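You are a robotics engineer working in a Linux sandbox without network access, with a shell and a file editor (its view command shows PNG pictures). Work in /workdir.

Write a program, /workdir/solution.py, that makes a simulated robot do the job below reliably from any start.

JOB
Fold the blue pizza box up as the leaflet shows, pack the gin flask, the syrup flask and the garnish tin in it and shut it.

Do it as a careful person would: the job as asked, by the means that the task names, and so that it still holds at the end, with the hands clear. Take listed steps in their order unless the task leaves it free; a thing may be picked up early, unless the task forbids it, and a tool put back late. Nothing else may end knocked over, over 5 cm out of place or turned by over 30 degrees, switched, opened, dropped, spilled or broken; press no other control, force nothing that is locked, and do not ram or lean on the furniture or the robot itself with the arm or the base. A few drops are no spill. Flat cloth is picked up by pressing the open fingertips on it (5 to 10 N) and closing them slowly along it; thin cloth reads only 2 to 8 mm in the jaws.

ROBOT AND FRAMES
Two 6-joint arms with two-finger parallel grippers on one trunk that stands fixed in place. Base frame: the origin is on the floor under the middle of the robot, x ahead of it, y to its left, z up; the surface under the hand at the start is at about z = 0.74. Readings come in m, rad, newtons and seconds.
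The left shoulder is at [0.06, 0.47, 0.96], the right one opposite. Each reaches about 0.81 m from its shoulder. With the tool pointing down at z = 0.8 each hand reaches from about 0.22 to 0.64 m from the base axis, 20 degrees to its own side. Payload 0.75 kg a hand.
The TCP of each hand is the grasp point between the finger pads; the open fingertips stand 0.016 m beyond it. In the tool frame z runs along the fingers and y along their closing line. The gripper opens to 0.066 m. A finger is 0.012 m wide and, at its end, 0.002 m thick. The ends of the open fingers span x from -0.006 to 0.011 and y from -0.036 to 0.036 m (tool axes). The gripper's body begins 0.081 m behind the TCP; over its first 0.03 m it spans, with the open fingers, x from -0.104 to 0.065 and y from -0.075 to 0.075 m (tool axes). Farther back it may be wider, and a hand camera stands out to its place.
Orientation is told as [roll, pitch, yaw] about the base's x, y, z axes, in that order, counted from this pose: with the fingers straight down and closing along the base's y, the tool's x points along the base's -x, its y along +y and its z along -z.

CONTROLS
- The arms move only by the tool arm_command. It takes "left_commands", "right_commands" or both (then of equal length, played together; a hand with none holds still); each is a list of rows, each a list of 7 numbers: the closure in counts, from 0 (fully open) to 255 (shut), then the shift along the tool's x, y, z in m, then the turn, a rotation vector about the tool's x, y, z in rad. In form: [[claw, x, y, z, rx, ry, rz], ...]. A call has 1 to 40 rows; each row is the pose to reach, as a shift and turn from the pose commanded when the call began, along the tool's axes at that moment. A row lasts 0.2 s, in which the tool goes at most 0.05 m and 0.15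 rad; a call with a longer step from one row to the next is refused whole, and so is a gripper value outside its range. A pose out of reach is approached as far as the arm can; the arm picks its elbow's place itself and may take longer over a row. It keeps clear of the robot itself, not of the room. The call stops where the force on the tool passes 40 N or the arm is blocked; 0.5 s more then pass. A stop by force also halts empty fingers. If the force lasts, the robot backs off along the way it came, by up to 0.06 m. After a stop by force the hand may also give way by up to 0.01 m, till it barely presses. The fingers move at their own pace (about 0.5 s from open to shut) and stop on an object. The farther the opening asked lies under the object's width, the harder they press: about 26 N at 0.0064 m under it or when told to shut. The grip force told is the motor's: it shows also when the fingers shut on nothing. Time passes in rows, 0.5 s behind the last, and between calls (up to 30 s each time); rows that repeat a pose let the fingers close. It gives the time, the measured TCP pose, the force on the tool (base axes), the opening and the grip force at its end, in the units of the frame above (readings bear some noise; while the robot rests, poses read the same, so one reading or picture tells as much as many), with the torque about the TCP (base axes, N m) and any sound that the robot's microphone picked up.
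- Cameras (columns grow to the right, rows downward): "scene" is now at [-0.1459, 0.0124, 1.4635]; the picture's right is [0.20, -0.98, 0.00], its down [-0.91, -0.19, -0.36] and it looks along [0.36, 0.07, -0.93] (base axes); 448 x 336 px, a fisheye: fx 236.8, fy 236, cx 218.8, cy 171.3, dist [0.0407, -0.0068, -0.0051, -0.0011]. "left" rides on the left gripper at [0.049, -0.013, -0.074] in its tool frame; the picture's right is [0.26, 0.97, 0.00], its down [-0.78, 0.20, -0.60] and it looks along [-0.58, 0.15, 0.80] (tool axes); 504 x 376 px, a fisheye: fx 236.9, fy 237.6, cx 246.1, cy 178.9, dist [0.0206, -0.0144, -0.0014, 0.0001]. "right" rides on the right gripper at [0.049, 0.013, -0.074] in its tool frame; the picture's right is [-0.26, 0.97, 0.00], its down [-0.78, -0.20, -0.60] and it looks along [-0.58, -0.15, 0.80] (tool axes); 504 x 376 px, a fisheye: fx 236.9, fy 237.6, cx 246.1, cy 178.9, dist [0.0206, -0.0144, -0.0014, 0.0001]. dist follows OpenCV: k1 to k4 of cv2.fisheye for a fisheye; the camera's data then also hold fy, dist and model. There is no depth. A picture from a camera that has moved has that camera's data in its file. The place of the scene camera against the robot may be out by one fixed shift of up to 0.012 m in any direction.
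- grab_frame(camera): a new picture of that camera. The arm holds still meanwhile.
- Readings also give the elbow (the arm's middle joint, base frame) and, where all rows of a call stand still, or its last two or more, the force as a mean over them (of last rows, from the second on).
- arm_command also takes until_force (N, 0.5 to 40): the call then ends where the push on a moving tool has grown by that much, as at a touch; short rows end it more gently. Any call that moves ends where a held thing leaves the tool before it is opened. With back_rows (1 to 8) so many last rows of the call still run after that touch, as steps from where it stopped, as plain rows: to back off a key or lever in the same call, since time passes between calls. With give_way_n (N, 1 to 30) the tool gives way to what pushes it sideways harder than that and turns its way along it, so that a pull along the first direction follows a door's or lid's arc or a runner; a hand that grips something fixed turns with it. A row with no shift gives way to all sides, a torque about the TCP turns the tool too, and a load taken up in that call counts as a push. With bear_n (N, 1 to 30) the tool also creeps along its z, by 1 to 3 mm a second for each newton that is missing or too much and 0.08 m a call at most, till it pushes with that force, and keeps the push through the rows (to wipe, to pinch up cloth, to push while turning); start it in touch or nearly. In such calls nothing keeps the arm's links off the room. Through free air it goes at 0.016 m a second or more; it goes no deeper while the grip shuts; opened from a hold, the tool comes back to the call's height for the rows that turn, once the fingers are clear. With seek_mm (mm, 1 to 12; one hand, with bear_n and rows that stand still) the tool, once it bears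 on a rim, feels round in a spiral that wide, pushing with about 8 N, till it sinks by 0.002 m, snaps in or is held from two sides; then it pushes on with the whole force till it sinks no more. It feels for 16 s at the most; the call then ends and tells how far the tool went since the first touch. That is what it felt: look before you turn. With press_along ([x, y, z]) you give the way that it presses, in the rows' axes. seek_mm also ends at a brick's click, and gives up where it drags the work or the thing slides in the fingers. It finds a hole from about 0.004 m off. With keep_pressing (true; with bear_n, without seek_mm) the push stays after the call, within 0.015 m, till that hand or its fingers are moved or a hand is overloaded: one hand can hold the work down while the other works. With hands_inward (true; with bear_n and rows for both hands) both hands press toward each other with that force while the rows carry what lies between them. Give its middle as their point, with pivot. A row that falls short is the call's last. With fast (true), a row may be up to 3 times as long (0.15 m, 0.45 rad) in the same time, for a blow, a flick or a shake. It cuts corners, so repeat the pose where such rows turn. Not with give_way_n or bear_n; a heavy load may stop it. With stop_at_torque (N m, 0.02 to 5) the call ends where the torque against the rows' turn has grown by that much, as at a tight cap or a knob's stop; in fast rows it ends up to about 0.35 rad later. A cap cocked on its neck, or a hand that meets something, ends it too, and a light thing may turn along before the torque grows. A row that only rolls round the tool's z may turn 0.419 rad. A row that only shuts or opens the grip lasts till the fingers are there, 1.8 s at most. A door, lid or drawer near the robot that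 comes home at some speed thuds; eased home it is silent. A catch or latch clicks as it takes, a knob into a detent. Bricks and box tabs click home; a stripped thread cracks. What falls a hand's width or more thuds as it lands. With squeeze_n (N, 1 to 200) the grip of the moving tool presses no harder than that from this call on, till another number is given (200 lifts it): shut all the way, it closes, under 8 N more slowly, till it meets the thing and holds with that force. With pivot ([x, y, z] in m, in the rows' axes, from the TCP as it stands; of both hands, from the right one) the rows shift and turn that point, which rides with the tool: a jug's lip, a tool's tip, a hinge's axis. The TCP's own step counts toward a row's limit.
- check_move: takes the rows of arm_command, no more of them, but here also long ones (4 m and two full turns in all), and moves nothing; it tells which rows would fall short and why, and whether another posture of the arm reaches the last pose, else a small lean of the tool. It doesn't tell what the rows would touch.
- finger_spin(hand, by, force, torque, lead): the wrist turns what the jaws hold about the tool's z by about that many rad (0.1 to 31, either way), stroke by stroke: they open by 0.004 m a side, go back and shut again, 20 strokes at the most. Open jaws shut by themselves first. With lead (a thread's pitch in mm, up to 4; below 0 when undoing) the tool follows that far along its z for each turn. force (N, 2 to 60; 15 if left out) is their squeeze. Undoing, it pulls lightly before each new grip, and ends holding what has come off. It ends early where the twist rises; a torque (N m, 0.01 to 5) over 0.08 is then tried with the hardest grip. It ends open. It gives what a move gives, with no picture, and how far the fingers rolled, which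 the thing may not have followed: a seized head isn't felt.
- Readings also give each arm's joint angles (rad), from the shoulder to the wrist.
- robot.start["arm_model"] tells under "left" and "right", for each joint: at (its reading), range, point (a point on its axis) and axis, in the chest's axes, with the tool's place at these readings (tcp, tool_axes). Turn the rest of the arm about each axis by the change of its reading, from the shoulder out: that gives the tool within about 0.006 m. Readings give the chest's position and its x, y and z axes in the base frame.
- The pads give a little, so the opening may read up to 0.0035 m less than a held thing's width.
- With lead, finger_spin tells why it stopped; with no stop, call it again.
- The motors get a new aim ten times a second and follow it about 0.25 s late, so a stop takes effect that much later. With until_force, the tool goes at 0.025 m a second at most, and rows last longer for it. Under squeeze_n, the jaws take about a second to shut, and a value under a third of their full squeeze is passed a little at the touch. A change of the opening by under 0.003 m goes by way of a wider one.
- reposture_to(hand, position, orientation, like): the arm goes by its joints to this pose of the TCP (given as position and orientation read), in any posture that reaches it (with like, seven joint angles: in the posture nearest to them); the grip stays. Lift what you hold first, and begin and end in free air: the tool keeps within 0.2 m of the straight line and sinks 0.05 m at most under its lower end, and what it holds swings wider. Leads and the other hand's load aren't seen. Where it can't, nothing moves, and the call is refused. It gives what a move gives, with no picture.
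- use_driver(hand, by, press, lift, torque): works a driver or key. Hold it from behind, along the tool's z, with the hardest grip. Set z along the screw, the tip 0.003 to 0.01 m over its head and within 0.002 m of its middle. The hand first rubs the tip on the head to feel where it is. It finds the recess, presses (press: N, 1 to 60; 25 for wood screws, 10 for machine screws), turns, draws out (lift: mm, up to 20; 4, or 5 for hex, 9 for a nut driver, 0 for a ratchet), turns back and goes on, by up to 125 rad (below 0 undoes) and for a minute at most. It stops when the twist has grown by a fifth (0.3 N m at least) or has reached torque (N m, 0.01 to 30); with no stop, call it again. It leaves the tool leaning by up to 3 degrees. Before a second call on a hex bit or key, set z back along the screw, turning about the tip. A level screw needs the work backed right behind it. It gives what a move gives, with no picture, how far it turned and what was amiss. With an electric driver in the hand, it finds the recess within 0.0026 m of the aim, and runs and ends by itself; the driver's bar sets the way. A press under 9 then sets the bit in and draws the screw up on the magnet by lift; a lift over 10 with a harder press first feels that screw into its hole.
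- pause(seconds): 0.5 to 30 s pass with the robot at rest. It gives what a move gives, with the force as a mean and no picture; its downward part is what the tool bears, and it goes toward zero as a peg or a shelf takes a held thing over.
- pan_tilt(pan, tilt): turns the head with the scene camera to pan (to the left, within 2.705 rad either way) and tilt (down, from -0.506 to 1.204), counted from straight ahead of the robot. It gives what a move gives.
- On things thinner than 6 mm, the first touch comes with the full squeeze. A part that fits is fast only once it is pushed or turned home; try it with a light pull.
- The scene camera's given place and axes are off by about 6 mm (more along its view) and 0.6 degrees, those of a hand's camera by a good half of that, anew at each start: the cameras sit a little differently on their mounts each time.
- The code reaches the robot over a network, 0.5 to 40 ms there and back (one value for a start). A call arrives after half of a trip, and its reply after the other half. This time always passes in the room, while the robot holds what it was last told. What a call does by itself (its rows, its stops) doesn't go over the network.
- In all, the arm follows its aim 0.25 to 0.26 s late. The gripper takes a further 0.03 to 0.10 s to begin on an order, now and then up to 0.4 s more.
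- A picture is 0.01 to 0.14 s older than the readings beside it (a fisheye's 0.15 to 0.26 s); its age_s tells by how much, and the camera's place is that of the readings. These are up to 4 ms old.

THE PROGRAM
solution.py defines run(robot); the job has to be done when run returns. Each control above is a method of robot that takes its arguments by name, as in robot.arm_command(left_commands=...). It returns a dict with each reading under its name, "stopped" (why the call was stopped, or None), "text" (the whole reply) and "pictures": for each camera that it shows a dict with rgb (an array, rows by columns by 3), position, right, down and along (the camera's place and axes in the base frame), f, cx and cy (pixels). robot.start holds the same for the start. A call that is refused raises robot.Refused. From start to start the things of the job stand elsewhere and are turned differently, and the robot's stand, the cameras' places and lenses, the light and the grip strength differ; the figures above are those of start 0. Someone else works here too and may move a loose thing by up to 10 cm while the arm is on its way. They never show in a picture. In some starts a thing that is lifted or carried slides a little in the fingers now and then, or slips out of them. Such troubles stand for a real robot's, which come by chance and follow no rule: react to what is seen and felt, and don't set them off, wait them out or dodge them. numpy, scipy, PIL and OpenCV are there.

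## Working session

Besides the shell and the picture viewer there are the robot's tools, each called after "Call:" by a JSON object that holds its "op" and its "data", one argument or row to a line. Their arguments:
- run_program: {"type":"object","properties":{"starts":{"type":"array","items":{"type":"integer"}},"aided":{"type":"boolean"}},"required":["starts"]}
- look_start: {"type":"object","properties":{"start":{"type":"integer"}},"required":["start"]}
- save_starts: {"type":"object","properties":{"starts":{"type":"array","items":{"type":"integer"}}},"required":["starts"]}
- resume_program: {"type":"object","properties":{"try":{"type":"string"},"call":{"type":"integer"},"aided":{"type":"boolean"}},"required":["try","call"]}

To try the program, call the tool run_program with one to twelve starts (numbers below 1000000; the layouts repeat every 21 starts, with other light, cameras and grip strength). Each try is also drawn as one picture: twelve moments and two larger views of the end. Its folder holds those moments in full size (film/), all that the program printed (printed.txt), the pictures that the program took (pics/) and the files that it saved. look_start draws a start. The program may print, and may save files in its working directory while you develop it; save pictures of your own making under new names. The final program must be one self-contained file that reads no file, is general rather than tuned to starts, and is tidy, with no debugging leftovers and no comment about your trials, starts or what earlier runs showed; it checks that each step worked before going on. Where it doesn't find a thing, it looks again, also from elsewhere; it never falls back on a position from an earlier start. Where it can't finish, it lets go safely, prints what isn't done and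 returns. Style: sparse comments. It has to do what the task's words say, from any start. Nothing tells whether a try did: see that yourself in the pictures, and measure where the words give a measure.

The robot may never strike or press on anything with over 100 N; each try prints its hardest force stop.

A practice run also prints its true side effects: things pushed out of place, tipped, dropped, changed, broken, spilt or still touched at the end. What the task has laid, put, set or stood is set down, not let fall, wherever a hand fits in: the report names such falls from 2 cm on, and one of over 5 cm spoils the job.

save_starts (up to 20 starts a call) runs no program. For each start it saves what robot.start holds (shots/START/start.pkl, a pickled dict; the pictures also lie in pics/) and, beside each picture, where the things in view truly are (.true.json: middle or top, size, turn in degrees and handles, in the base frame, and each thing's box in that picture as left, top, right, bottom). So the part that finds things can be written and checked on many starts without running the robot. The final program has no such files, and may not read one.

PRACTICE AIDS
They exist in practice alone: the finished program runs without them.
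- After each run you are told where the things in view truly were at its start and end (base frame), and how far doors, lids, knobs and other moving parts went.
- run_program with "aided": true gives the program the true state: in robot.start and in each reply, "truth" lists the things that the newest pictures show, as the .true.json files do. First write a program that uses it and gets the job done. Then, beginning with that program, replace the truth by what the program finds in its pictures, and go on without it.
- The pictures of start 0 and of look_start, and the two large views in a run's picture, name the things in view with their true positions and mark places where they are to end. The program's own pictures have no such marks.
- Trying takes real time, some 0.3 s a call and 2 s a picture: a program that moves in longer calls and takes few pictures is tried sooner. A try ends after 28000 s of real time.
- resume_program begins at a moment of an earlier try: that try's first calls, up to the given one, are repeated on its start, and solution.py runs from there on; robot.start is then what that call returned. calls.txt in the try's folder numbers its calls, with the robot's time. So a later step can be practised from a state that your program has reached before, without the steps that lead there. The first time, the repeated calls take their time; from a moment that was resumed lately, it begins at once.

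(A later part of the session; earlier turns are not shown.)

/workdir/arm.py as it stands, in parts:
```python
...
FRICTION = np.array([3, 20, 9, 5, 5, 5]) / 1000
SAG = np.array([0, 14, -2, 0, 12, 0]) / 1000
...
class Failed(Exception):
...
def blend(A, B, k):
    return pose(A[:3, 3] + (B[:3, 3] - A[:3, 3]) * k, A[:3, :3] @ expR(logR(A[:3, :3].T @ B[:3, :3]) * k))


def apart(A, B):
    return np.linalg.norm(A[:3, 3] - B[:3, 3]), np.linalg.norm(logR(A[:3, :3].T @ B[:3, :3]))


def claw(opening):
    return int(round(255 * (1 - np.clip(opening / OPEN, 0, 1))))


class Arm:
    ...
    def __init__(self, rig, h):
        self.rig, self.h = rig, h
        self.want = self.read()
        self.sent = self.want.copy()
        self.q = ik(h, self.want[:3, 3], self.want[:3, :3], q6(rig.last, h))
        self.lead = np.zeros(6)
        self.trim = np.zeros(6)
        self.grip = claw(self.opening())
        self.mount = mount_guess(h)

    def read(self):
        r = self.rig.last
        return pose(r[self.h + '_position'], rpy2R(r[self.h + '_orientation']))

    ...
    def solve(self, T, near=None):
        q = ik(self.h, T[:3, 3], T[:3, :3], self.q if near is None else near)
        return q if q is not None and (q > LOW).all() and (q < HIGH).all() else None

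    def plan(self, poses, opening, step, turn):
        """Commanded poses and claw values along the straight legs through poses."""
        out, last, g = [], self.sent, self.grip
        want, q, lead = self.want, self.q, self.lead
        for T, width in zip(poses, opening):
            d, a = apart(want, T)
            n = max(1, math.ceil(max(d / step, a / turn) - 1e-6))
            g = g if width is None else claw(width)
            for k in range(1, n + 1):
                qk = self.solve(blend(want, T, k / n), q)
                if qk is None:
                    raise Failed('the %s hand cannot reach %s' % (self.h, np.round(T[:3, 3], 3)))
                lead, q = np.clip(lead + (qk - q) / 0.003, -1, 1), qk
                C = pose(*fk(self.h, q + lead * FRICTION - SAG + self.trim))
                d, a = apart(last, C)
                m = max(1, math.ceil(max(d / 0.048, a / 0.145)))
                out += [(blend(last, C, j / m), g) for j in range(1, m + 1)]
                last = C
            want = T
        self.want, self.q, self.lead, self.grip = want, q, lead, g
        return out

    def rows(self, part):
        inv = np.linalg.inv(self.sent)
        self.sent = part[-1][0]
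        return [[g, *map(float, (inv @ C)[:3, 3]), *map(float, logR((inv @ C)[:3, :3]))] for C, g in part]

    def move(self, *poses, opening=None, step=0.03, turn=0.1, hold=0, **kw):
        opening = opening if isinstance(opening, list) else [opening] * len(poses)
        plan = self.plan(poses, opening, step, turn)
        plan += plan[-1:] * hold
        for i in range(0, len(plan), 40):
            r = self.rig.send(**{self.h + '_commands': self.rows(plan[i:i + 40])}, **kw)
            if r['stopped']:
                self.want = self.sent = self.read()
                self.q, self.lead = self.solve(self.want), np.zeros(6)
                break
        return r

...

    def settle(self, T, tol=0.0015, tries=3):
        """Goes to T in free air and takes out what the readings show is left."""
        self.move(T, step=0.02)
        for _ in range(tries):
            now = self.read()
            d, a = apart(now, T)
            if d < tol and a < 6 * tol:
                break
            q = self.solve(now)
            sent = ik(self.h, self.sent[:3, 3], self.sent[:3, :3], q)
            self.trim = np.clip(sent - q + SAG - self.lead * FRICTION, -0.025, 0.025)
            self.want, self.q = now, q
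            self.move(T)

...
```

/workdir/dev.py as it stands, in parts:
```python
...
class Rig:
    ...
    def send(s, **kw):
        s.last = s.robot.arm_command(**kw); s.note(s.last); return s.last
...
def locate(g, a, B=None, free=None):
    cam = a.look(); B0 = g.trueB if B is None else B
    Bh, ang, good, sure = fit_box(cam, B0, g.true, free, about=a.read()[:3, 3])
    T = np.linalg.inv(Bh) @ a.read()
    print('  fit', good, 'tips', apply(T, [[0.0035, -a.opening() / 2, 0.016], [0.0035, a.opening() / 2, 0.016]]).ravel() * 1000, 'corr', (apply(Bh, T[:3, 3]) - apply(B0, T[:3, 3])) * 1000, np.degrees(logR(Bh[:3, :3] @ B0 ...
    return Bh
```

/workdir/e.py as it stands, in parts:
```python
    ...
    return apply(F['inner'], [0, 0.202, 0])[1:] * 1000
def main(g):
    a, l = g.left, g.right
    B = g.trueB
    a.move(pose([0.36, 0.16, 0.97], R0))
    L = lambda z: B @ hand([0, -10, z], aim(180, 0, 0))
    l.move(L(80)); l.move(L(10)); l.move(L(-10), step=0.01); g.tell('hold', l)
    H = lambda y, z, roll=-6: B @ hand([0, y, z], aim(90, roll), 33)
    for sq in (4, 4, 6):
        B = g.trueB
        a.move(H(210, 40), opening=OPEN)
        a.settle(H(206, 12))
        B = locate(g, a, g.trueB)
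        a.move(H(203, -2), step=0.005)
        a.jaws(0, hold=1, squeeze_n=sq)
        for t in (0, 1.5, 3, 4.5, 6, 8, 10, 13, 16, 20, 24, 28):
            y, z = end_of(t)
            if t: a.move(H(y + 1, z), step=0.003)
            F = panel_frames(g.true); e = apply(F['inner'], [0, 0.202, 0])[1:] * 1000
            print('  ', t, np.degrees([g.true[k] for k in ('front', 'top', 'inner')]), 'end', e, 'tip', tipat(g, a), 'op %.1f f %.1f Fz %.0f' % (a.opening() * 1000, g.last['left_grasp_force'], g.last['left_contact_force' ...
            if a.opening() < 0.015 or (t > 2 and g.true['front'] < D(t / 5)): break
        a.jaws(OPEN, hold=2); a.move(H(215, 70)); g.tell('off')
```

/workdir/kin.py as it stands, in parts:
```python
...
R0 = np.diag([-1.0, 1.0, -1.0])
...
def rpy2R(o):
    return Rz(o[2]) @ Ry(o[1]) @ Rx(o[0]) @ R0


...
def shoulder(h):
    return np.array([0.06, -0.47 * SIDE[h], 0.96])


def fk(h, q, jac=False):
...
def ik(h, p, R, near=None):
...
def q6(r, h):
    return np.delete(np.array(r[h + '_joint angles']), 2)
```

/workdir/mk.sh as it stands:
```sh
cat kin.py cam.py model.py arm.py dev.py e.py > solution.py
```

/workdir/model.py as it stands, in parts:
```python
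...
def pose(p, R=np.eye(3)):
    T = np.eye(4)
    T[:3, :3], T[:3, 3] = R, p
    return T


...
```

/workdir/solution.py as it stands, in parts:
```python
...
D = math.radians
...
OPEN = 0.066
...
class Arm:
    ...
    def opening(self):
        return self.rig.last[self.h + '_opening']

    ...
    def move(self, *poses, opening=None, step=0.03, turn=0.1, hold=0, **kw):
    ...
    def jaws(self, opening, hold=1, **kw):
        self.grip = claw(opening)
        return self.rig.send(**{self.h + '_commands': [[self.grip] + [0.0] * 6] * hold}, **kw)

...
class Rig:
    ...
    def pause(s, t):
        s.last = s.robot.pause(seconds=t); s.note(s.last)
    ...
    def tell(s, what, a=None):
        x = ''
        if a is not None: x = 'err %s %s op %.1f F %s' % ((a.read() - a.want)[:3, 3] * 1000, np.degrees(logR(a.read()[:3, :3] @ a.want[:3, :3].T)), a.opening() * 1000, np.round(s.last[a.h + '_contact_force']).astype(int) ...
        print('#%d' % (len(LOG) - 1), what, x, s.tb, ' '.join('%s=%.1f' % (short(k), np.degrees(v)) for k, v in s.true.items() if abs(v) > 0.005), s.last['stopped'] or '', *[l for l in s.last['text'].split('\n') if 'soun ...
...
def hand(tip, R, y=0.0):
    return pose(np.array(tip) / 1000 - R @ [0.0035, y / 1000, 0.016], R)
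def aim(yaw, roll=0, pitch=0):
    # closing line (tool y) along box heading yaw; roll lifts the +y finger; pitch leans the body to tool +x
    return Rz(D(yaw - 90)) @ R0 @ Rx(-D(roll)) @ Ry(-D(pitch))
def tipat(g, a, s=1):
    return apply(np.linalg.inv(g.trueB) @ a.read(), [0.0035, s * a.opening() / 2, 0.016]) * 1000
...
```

```bash
cd /workdir; cat > an6.py <<'E'
exec(open('kin.py').read())
import pickle
np.set_printoptions(suppress=True, linewidth=200, precision=2)
for run,h in (('026_start3','right'),('027_start3','right'),('028_start12','left')):
    L=pickle.load(open(f'runs/{run}/log.pkl','rb'))
    X=[];Y=[];Z=[]
    for e in L[2:]:
        r=e['last']
        if r['stopped'] or e['r'].get('pictures'): continue
        q=ik(h,np.array(r[h+'_position']),rpy2R(r[h+'_orientation']),q6(r,h)); qc=ik(h,e['sent'][h][:3,3],e['sent'][h][:3,:3],q)
        J=fk(h,q,True)[2]
        X.append(q-qc);Y.append(J[:3].T@r[h+'_contact_force']);Z.append(J[3:].T@r[h+'_ft_torque'])
    X,Y,Z=np.array(X),np.array(Y),np.array(Z)
    for j in range(6):
        A=np.c_[Y[:,j],Z[:,j],np.ones(len(X))]; c=np.linalg.lstsq(A,X[:,j]*1000,rcond=None)[0]
        print(run,j,'mrad/Nm (force part, torque part), offset',c,'res %.1f sd %.1f'%((A@c-X[:,j]*1000).std(),X[:,j].std()*1000))
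E
python3 an6.py
```

```text
026_start3 0 mrad/Nm (force part, torque part), offset [ 5.43 10.98  0.52] res 2.5 sd 4.2
026_start3 1 mrad/Nm (force part, torque part), offset [ 0.74 11.56 -2.58] res 7.5 sd 7.8
026_start3 2 mrad/Nm (force part, torque part), offset [2.17 6.9  3.77] res 1.9 sd 7.0
026_start3 3 mrad/Nm (force part, torque part), offset [14.88 37.75  0.51] res 3.0 sd 4.7
026_start3 4 mrad/Nm (force part, torque part), offset [ 1.33 16.56 -3.69] res 2.5 sd 3.8
026_start3 5 mrad/Nm (force part, torque part), offset [0.   5.15 7.46] res 6.1 sd 6.1
027_start3 0 mrad/Nm (force part, torque part), offset [5.54 6.68 2.47] res 4.3 sd 18.0
027_start3 1 mrad/Nm (force part, torque part), offset [4.43 4.58 6.08] res 10.1 sd 17.8
027_start3 2 mrad/Nm (force part, torque part), offset [2.33 5.25 0.35] res 2.9 sd 9.5
027_start3 3 mrad/Nm (force part, torque part), offset [10.5  11.98 16.13] res 4.3 sd 13.0
027_start3 4 mrad/Nm (force part, torque part), offset [ 2.98 18.81  7.93] res 5.2 sd 9.9
027_start3 5 mrad/Nm (force part, torque part), offset [  0.    55.87 -12.45] res 5.9 sd 14.7
028_start12 0 mrad/Nm (force part, torque part), offset [ 4.69 -2.23 -4.33] res 3.5 sd 3.9
028_start12 1 mrad/Nm (force part, torque part), offset [ -1.    -6.33 -31.68] res 22.8 sd 22.8
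028_start12 2 mrad/Nm (force part, torque part), offset [ 2.05  5.98 20.24] res 8.6 sd 11.3
028_start12 3 mrad/Nm (force part, torque part), offset [ 12.21  15.48 -13.24] res 6.1 sd 6.3
028_start12 4 mrad/Nm (force part, torque part), offset [ 0.12  5.96 -0.9 ] res 6.3 sd 6.6
028_start12 5 mrad/Nm (force part, torque part), offset [ -0.   -37.92   6.89] res 4.8 sd 5.0
```

```bash
cd /workdir; sed -n '/^def main/,$p' runs/022_start3/solution.py > e.py; python3 - <<'E'
s=open('e.py').read()
s=s.replace("""        print('   t %d s""","""        if LOUD: print('   t %s s""")
s=s.replace("def main(g):","LOUD = []\ndef main(g):")
s=s.replace("(t, s, tipat(g, a), a.opening() * 1000, g.last['right_grasp_force']))","(t, s, tipat(g, a), a.opening() * 1000, g.last['right_grasp_force']), g.last['right_contact_force'], g.tb[0])")
s=s.replace("""        a.jaws(OPEN, hold=2); a.move(H(0, r0, 6, 60)); g.tell('off')""","""        if sq == 6: break
        a.jaws(OPEN, hold=2); a.move(H(0, r0, 6, 60)); g.tell('off')
    LOUD.append(1)
    if say('got') < 40: return
    B = g.trueB
    arc = lambda t: B @ hand([91.5 + 42 * math.cos(D(t)) + 1.5 * math.sin(D(t)), -65, 42 * math.sin(D(t)) + 1.5 - 1.5 * math.cos(D(t))], aim(0, -10 if t < 60 else 0), 14)
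    a.move(arc(70), opening=0.028, squeeze_n=200, step=0.005); say('sw')
    cur = 70
    for t, wait in ((70, 20), (100, 0), (120, 0), (120, 20), (140, 0), (160, 0)):
        a.move(*[arc(u) for u in np.linspace(cur, t, 8)[1:]], step=0.01); say(t)
        if wait: g.pause(wait); say('held')
        cur = max(25, t * .45 - 10)
        a.move(*[arc(u) for u in np.linspace(t, cur, 12)[1:]], step=0.01); say('back')
    g.pause(10); say('later'); g.pause(30); say('later')""")
open('e.py','w').write(s)
E
sh mk.sh
```

```text
(no output)
```

Call:
{"op": "run_program", "data": {
  "starts": [3],
  "aided": true
}}

```text
start 3: the program crashed; ended at 38 s after 21 calls; force stops 0; side effects: kit is still touched; picture: runs/029_start3/film.png
truly, at the start (base frame, m): blue pizza box middle [0.352, -0.12, 0.741], turned 174.0 degrees; gin flask middle [0.299, 0.174, 0.751], turned 25.0 degrees; blue pizza box inside top [0.352, -0.122, 0.743], turned 174.0 degrees; syrup flask middle [0.469, 0.218, 0.751], turned -167.0 degrees; garnish tin middle [0.309, 0.311, 0.752], turned 52.0 degrees; blue pizza box front wall middle [0.365, 0.002, 0.741], turned to -0.0 degrees (shut 90.0, open 0.0); blue pizza box right side middle [0.236, -0.108, 0.741], turned to 0.0 degrees (shut 90.0, open 0.0); blue pizza box left side middle [0.469, -0.132, 0.741], turned to 0.0 degrees (shut 90.0, open 0.0); blue pizza box wall top middle [0.368, 0.03, 0.741], turned to -0.0 degrees (shut 90.0, open 0.0); blue pizza box back wall middle [0.34, -0.242, 0.741], turned to -0.0 degrees (shut 90.0, open 0.0); blue pizza box right front ear middle [0.248, 0.014, 0.741], turned to -0.0 degrees (shut 90.0, open 0.0); blue pizza box inner wall middle [0.371, 0.059, 0.741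], turned to 0.0 degrees (shut 90.0, open 0.0); blue pizza box left front ear middle [0.481, -0.01, 0.741], turned to -0.0 degrees (shut 90.0, open 0.0); blue pizza box right back ear middle [0.223, -0.229, 0.741], turned to 0.0 degrees (shut 90.0, open 0.0); blue pizza box left back ear middle [0.456, -0.253, 0.741], turned to 0.0 degrees (shut 90.0, open 0.0); leaflet middle [0.643, -0.186, 0.873], turned -92.0 degrees
truly, at the end (base frame, m): blue pizza box middle [0.353, -0.135, 0.741], turned 173.0 degrees; gin flask middle [0.299, 0.174, 0.751], turned 25.0 degrees; blue pizza box inside top [0.353, -0.137, 0.743], turned 173.0 degrees; syrup flask middle [0.469, 0.218, 0.751], turned -167.0 degrees; garnish tin middle [0.309, 0.311, 0.752], turned 52.0 degrees; blue pizza box left back ear middle [0.453, -0.271, 0.742], turned to 0.1 degrees (shut 90.0, open 0.0); blue pizza box left side middle [0.469, -0.15, 0.741], turned to 0.0 degrees (shut 90.0, open 0.0); blue pizza box right side middle [0.237, -0.12, 0.742], turned to 0.1 degrees (shut 90.0, open 0.0); blue pizza box back wall middle [0.337, -0.256, 0.741], turned to 0.0 degrees (shut 90.0, open 0.0); blue pizza box front wall middle [0.369, -0.014, 0.742], turned to 0.0 degrees (shut 90.0, open 0.0); blue pizza box wall top middle [0.372, 0.015, 0.742], turned to -0.0 degrees (shut 90.0, open 0.0); blue pizza box right back ear middle [0.221, -0.241, 0.742], turned to 0.1 degrees (shut 90.0, open 0.0); blue pizza box right front ear middle [0.253, 0.001, 0.742], turned to 0.0 degrees (shut 90.0, open 0.0); leaflet middle [0.643, -0.186, 0.873], turned -92.0 degrees; blue pizza box left lid wing middle [0.428, -0.39, 0.742], turned to 0.0 degrees (shut 90.0, open 0.0); blue pizza box left front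 ear middle [0.485, -0.029, 0.742], turned to -0.0 degrees (shut 90.0, open 0.0)
truly, parts that move: blue pizza box front wall turns from 90 (shut) to 0 (open) degrees: -0 at the start, -0 to -0 on the way, 0 at the end; blue pizza box right side turns from 90 (shut) to 0 (open) degrees: 0 at the start, 0 to 0.1 on the way, 0.1 at the end; blue pizza box left side turns from 90 (shut) to 0 (open) degrees: 0 at the start, 0 to 8.6 on the way, 0 at the end; blue pizza box wall top turns from 90 (shut) to 0 (open) degrees: -0 at the start, -0 to -0 on the way, -0 at the end; blue pizza box back wall turns from 90 (shut) to 0 (open) degrees: -0 at the start, -0 to -0 on the way, 0 at the end; blue pizza box right front ear turns from 90 (shut) to 0 (open) degrees: -0 at the start, -0 to -0 on the way, 0 at the end; blue pizza box inner wall turns from 90 (shut) to 0 (open) degrees: 0 at the start, 0 to 0 on the way, -0 at the end; blue pizza box left front ear turns from 90 (shut) to 0 (open) degrees: -0 at the start, -0 to -0 on the way, -0 at the end
#4 hold err [ 5.7 -8.  24.2] [-2.1 -1.2  0.5] op 66.0 F [-9 17 22] ([0.356, -0.13, 0.741], -6.0, 0)  
  fit 176 tips [ 80.4 -70.   25.  146.  -72.1  17.9] corr [-0.2  0.4 -0.5] [ 0.8 -0.1  1.7]
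#18 squeeze [141.7 -66.2   1.4] err [ 5.1 -5.  -1.1] [ 0.1 -0.6 -0.3] op 38.7 F [5 1 2] ([0.353, -0.135, 0.741], -7.0, 0) s+=1.0 
Traceback (most recent call last):
  File "solution.py", line 473, in run
    try: main(g)
         ~~~~^^^
  File "solution.py", line 515, in main
    if a.opening() < 0.015 or (t > 6 and s < t / 3): break
                                         ^^^^^^^^^
TypeError: '<' not supported between instances of 'NoneType' and 'float'
```

```bash
cd /workdir; python3 - <<'E'
s=open('arm.py').read()
s=s.replace("LOW =","YIELD = np.array([5.5, 3.5, 2.3, 10, 8, 40]) / 1000\nLOW =")
s=s.replace("        self.trim = np.zeros(6)\n","        self.trim = np.zeros(6)\n        self.force, self.spot = np.zeros(3), np.array([0.0035, 0, 0.016])\n")
i=s.index("    def plan("); j=s.index("    def rows(")
s=s[:i]+'''    def strain(self, q, force):
        """How far the joints give when the fingertip pushes with this force."""
        _, R, J = fk(self.h, q, True)
        return YIELD * (J.T @ np.r_[force, np.cross(R @ self.spot, force)])

    def command(self):
        return pose(*fk(self.h, self.q + self.lead * FRICTION - SAG + self.trim + self.strain(self.q, self.force)))

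    def plan(self, poses, opening, push, step, turn):
        """Commanded poses and claw values along the straight legs through poses."""
        out, last = [], self.sent
        for T, width, F in zip(poses, opening, push):
            start, F0, F = self.want, self.force, self.force if F is None else np.array(F, float)
            d, a = apart(start, T)
            n = max(1, math.ceil(max(d / step, a / turn, np.linalg.norm(F - F0) / 4) - 1e-6))
            self.grip = self.grip if width is None else claw(width)
            for k in range(1, n + 1):
                q = self.solve(blend(start, T, k / n))
                self.lead = np.clip(self.lead + (q - self.q) / 0.003 + self.strain(q, (F - F0) / n) / 0.006, -1, 1)
                self.q, self.force = q, F0 + (F - F0) * k / n
                C = self.command()
                d, a = apart(last, C)
                m = max(1, math.ceil(max(d / 0.048, a / 0.145)))
                out += [(blend(last, C, j / m), self.grip) for j in range(1, m + 1)]
                last = C
            self.want = T
        return out

    def reaches(self, *poses):
        start, q = self.want, self.q
        for T in poses:
            for k in np.linspace(0, 1, 9)[1:]:
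                q = self.solve(blend(start, T, k), q)
                if q is None:
                    return False
            start = T
        return True

'''+s[j:]
s=s.replace('''    def move(self, *poses, opening=None, step=0.03, turn=0.1, hold=0, **kw):
        opening = opening if isinstance(opening, list) else [opening] * len(poses)
        plan = self.plan(poses, opening, step, turn)
''','''    def move(self, *poses, opening=None, push=(0, 0, 0), step=0.03, turn=0.1, hold=0, **kw):
        if not self.reaches(*poses):
            raise Failed('the %s hand cannot reach %s' % (self.h, np.round(poses[-1][:3, 3], 3)))
        opening, push = (v if isinstance(v, list) else [v] * len(poses) for v in (opening, push))
        plan = self.plan(poses, opening, push, step, turn)
''')
s=s.replace("self.q, self.lead = self.solve(self.want), np.zeros(6)","self.q, self.lead, self.force = self.solve(self.want), np.zeros(6), np.zeros(3)")
s=s.replace("    def settle(",'''    def rest(self):
        """Drops the lead: the joints' friction keeps the pose and the push."""
        self.lead = np.zeros(6)
        return self.rig.send(**{self.h + '_commands': self.rows([(self.command(), self.grip)])})

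    def settle(''')
open('arm.py','w').write(s)
E
cat > e.py <<'E'
def main(g):
    a, l = g.right, g.left
    B = g.trueB
    a.move(pose([0.42, -0.27, 0.97], R0))
    L = lambda z: B @ hand([-45, -10, z], aim(180, 0, -40))
    l.move(L(80)); l.settle(L(12)); l.move(L(1), step=0.004); l.move(L(1), push=B[:3, :3] @ [3, 0, -18]); g.tell('hold', l); l.rest(); g.tell('rest', l)
    a.spot = np.array([0.0035, 0.03, 0.016])
    def H(t, roll, out=0, dz=0):
        r = 51.3
        return B @ hand([91.5 + r * math.cos(D(t)) + out, -45, r * math.sin(D(t)) + dz + 3 * math.sin(D(-roll))], aim(0, roll), 30)
    F = lambda h, v: B[:3, :3] @ [-h, 0, v]
    def say(t):
        s = np.degrees(g.true['side', 1]); u = a.read()[:3, 3] - shoulder('right'); f = np.array(g.last['right_contact_force']); u /= np.hypot(*u[:2])
        print('   %s s %.1f tip %s op %.1f f %.1f Ft %.1f Fz %.1f' % (t, s, tipat(g, a), a.opening() * 1000, g.last['right_grasp_force'], f[1] * u[0] - f[0] * u[1], f[2]), g.tb[0][:2], g.last['stopped'] or ''); return s
    for r0 in (-8, -14, -20):
        B = g.trueB
        a.move(H(0, -5, 6, 40), opening=0.06)
        a.settle(H(0, -5, 5, 12))
        B = locate(g, a, g.trueB)
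        a.move(H(0, -5, 5, -1), step=0.004, push=F(0, -3)); say('down')
        a.move(H(0, -5, -1, -1), step=0.003, push=F(6, -3)); say('touch')
        a.move(H(0, -20, -1, -1), turn=0.04, push=F(6, -3)); say('roll')
        a.move(H(0, -20, 4, -1), step=0.003, push=F(-2, -3))
        a.move(H(0, r0, 4, -1), turn=0.05, push=F(0, -3)); say('back')
        a.move(H(0, r0, -1, -1), step=0.003, push=F(10, -3)); say('load')
        for t in (5, 11, 18, 26, 35, 45):
            f = min(5.5, 0.42 * t); a.move(H(t, r0, -1), push=F(9, (f - 9 * math.sin(D(t))) / math.cos(D(t))), step=0.003); s = say(t)
            if t > 6 and s < t / 3: break
        else: break
    else: return
    B = g.trueB
    arc = lambda t: B @ hand([91.5 + 42 * math.cos(D(t)) + 1.5 * math.sin(D(t)), -50, 42 * math.sin(D(t)) + 1.5 - 1.5 * math.cos(D(t))], aim(0, -10 if t < 60 else 0), 14)
    a.move(H(60, r0, -1, -6), push=F(7, 0), step=0.004); say(60)
    a.move(arc(40), opening=0.028, step=0.005); say('sw')
    cur = 40
    for t, wait in ((70, 0), (70, 20), (100, 0), (120, 0), (140, 0), (160, 0)):
        U = np.linspace(cur, t, 8)[1:]
        a.move(*[arc(u) for u in U], push=[F(6 * math.sin(D(u)), 6 * math.cos(D(u))) for u in U], step=0.01); say(t)
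        if wait: g.pause(wait); say('held')
        cur = max(25, t * .45 - 10)
        a.move(*[arc(u) for u in np.linspace(t, cur, 12)[1:]], step=0.01); say('back')
    g.pause(10); say('later'); g.pause(30); say('later')
E
sh mk.sh
```

```text
(no output)
```

Call:
{"op": "run_program", "data": {
  "starts": [10],
  "aided": true
}}

```text
start 10: the program ran to its end; ended at 134 s after 44 calls; force stops 0; side effects: kit is still touched; picture: runs/030_start10/film.png
truly, at the start (base frame, m): blue pizza box middle [0.33, -0.143, 0.741], turned 175.0 degrees; gin flask middle [0.379, 0.106, 0.751], turned 73.0 degrees; blue pizza box inside top [0.329, -0.145, 0.743], turned 175.0 degrees; syrup flask middle [0.369, 0.23, 0.751], turned 65.0 degrees; garnish tin middle [0.486, 0.151, 0.752], turned -104.0 degrees; blue pizza box inner wall middle [0.347, 0.036, 0.741], turned to 0.0 degrees (shut 90.0, open 0.0); blue pizza box wall top middle [0.344, 0.007, 0.741], turned to -0.0 degrees (shut 90.0, open 0.0); blue pizza box front wall middle [0.341, -0.021, 0.741], turned to -0.0 degrees (shut 90.0, open 0.0); blue pizza box left side middle [0.446, -0.154, 0.741], turned to 0.0 degrees (shut 90.0, open 0.0); blue pizza box right side middle [0.213, -0.132, 0.741], turned to 0.0 degrees (shut 90.0, open 0.0); blue pizza box back wall middle [0.318, -0.265, 0.741], turned to -0.0 degrees (shut 90.0, open 0.0); blue pizza box right front ear middle [0.225, -0.01, 0.741], turned to -0.0 degrees (shut 90.0, open 0.0); blue pizza box left front ear middle [0.458, -0.032, 0.741], turned to -0.0 degrees (shut 90.0, open 0.0); blue pizza box left back ear middle [0.434, -0.275, 0.741], turned to 0.0 degrees (shut 90.0, open 0.0); blue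 pizza box right back ear middle [0.202, -0.253, 0.741], turned to 0.0 degrees (shut 90.0, open 0.0); blue pizza box lid middle [0.307, -0.381, 0.741], turned to 0.0 degrees (shut 90.0, open 0.0)
truly, at the end (base frame, m): blue pizza box middle [0.328, -0.142, 0.741], turned 174.0 degrees; gin flask middle [0.379, 0.106, 0.751], turned 73.0 degrees; blue pizza box inside top [0.328, -0.144, 0.743], turned 174.0 degrees; syrup flask middle [0.369, 0.23, 0.751], turned 65.0 degrees; garnish tin middle [0.486, 0.151, 0.752], turned -104.0 degrees; blue pizza box left side middle [0.426, -0.153, 0.766], turned to 73.8 degrees (shut 90.0, open 0.0); blue pizza box left back ear middle [0.413, -0.274, 0.766], turned to -1.4 degrees (shut 90.0, open 0.0); blue pizza box right side middle [0.212, -0.129, 0.742], turned to 0.1 degrees (shut 90.0, open 0.0); blue pizza box front wall middle [0.342, -0.02, 0.741], turned to 0.0 degrees (shut 90.0, open 0.0); blue pizza box back wall middle [0.315, -0.263, 0.741], turned to 0.1 degrees (shut 90.0, open 0.0); blue pizza box right front ear middle [0.225, -0.007, 0.742], turned to -0.0 degrees (shut 90.0, open 0.0); blue pizza box wall top middle [0.345, 0.008, 0.742], turned to -0.0 degrees (shut 90.0, open 0.0); blue pizza box right back ear middle [0.198, -0.25, 0.742], turned to 0.1 degrees (shut 90.0, open 0.0); blue pizza box inner wall middle [0.348, 0.037, 0.742], turned to -0.0 degrees (shut 90.0, open 0.0); blue pizza box left front ear middle [0.44, -0.031, 0.766], turned to -1.5 degrees (shut 90.0, open 0.0); blue pizza box left lid wing middle [0.408, -0.395, 0.742], turned to 0.0 degrees (shut 90.0, open 0.0)
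truly, parts that move: blue pizza box inner wall turns from 90 (shut) to 0 (open) degrees: 0 at the start, 0 to 0 on the way, -0 at the end; blue pizza box wall top turns from 90 (shut) to 0 (open) degrees: -0 at the start, -0 to -0 on the way, -0 at the end; blue pizza box front wall turns from 90 (shut) to 0 (open) degrees: -0 at the start, -0 to -0 on the way, 0 at the end; blue pizza box left side turns from 90 (shut) to 0 (open) degrees: 0 at the start, 0 to 140.6 on the way, 73.8 at the end; blue pizza box right side turns from 90 (shut) to 0 (open) degrees: 0 at the start, 0 to 0.1 on the way, 0.1 at the end; blue pizza box back wall turns from 90 (shut) to 0 (open) degrees: -0 at the start, -0 to 0.1 on the way, 0.1 at the end; blue pizza box right front ear turns from 90 (shut) to 0 (open) degrees: -0 at the start, -0 to -0 on the way, -0 at the end; blue pizza box left front ear turns from 90 (shut) to 0 (open) degrees: -0 at the start, -10.3 to -0 on the way, -1.5 at the end
[-5  2 10] ([0.33, -0.142, 0.741], -5.0, 0)  
  fit 167 tips [ 91.3 -44.9  20.1 151.1 -45.9  14.7] corr [-1.   1.3  0.1] [ 1.1 -0.5  0.6]
   down s 0.0 tip [147.5 -43.1   0.3] op 59.8 f 0.0 Ft 0.4 Fz 8.5 [0.33, -0.142] 
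   touch s 0.0 tip [141.4 -42.7   0.4] op 60.8 f 2.8 Ft -3.5 Fz -6.6 [0.33, -0.142] 
   roll s 0.6 tip [141.6 -42.8   0.5] op 60.7 f 1.6 Ft -1.0 Fz 3.4 [0.33, -0.142] 
   back s 0.6 tip [149.2 -45.4   0.4] op 60.1 f 0.3 Ft -2.2 Fz -4.6 [0.33, -0.142] 
   load s 0.5 tip [141.8 -41.    0.6] op 61.4 f 4.0 Ft -6.0 Fz -6.0 [0.33, -0.142] 
   5 s 5.7 tip [141.4 -43.2   4.8] op 61.4 f 4.9 Ft -5.2 Fz -9.8 [0.328, -0.142] 
   11 s 10.4 tip [140.7 -43.4   9.2] op 61.1 f 3.7 Ft -5.7 Fz -10.8 [0.328, -0.142] 
   18 s 15.5 tip [139.8 -43.2  13.7] op 61.1 f 3.1 Ft -5.8 Fz -13.4 [0.328, -0.142] 
   26 s 24.0 tip [137.4 -43.4  20.8] op 61.1 f 3.7 Ft -6.2 Fz -12.3 [0.328, -0.142] 
   35 s 33.9 tip [133.5 -43.2  28.5] op 61.0 f 3.5 Ft -5.6 Fz -9.2 [0.328, -0.142] 
   45 s 45.1 tip [127.3 -43.2  36.4] op 61.0 f 2.8 Ft -5.5 Fz -6.9 [0.328, -0.142] 
   60 s 58.3 tip [118.1 -43.8  42.8] op 60.8 f 2.5 Ft -3.9 Fz -5.5 [0.328, -0.142] 
   sw s 44.7 tip [127.2 -48.4  30.8] op 27.9 f 0.5 Ft 1.1 Fz 2.6 [0.328, -0.142] 
   70 s 70.9 tip [108.  -48.7  44. ] op 28.3 f 2.1 Ft -3.2 Fz -6.8 [0.328, -0.142] 
   back s 36.1 tip [134.5 -48.6  21.7] op 27.8 f 0.1 Ft 1.3 Fz 4.7 [0.328, -0.142] 
   70 s 72.3 tip [107.  -49.   42.2] op 28.3 f 0.9 Ft -3.5 Fz -8.2 [0.328, -0.142] 
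   held s 73.5 tip [106.1 -48.8  44.6] op 28.2 f 1.0 Ft -1.5 Fz -6.2 [0.328, -0.142] 
   back s 40.6 tip [133.6 -49.2  21.4] op 27.8 f 0.1 Ft 0.4 Fz 4.0 [0.328, -0.142] 
   100 s 97.9 tip [ 85.7 -50.   44.3] op 28.5 f 2.1 Ft -3.3 Fz -8.1 [0.328, -0.142] 
   back s 47.5 tip [129.2 -48.3  28.8] op 27.8 f 0.0 Ft 1.0 Fz 4.0 [0.328, -0.142] 
   120 s 115.3 tip [ 73.2 -49.1  41.5] op 28.5 f 2.0 Ft -2.2 Fz -7.0 [0.328, -0.142] 
   back s 57.3 tip [124.3 -49.2  33.5] op 27.8 f 0.0 Ft 1.0 Fz 2.3 [0.328, -0.142] 
   140 s 133.6 tip [ 61.6 -49.6  33.5] op 28.2 f 1.3 Ft -1.2 Fz 2.2 [0.328, -0.142] 
   back s 67.0 tip [119.4 -48.7  38.1] op 27.8 f 0.1 Ft 0.9 Fz 2.5 [0.328, -0.142] 
   160 s 140.6 tip [ 59.5 -48.2  28.2] op 28.1 f 0.9 Ft -2.8 Fz 18.8 [0.328, -0.142] 
   back s 73.8 tip [114.9 -50.3  42. ] op 27.8 f 0.0 Ft -0.6 Fz 3.5 [0.328, -0.142] 
   later s 73.8 tip [116.1 -49.5  41.9] op 27.8 f 0.0 Ft -0.5 Fz 3.1 [0.328, -0.142] 
   later s 73.8 tip [116.  -50.2  39.8] op 27.8 f 0.1 Ft -0.4 Fz 2.2 [0.328, -0.142]
```

```bash
cd /workdir; ls; cat mk.sh; wc -l *.py
```

```text
an1.py
an2.py
an3.py
an4.py
an5.py
an6.py
an7.py
arm.py
ba.py
bot0.py
cam.py
crop.py
dev.py
e.py
fit5.pkl
fit9.pkl
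geo0.py
geo1.py
geo2.py
geo3.py
half.txt
kin.py
lib0.py
mk.sh
model.py
ortho.py
ov.py
pics
runs
sheet.py
shots
solution.py
start0
sv.py
tips.py
tips2.pkl
tips2.py
tips3.py
tips4.py
tips5.py
v
cat kin.py cam.py model.py arm.py dev.py e.py > solution.py
   16 an1.py
   13 an2.py
   21 an3.py
   26 an4.py
   20 an5.py
   16 an6.py
   14 an7.py
  135 arm.py
   30 ba.py
   50 bot0.py
   43 cam.py
   14 crop.py
   49 dev.py
   42 e.py
   19 geo0.py
   13 geo1.py
   45 geo2.py
   10 geo3.py
   85 kin.py
   30 lib0.py
  200 model.py
   13 ortho.py
   20 ov.py
   14 sheet.py
  554 solution.py
   14 sv.py
   52 tips.py
   39 tips2.py
   23 tips3.py
   25 tips4.py
   11 tips5.py
 1656 total
```

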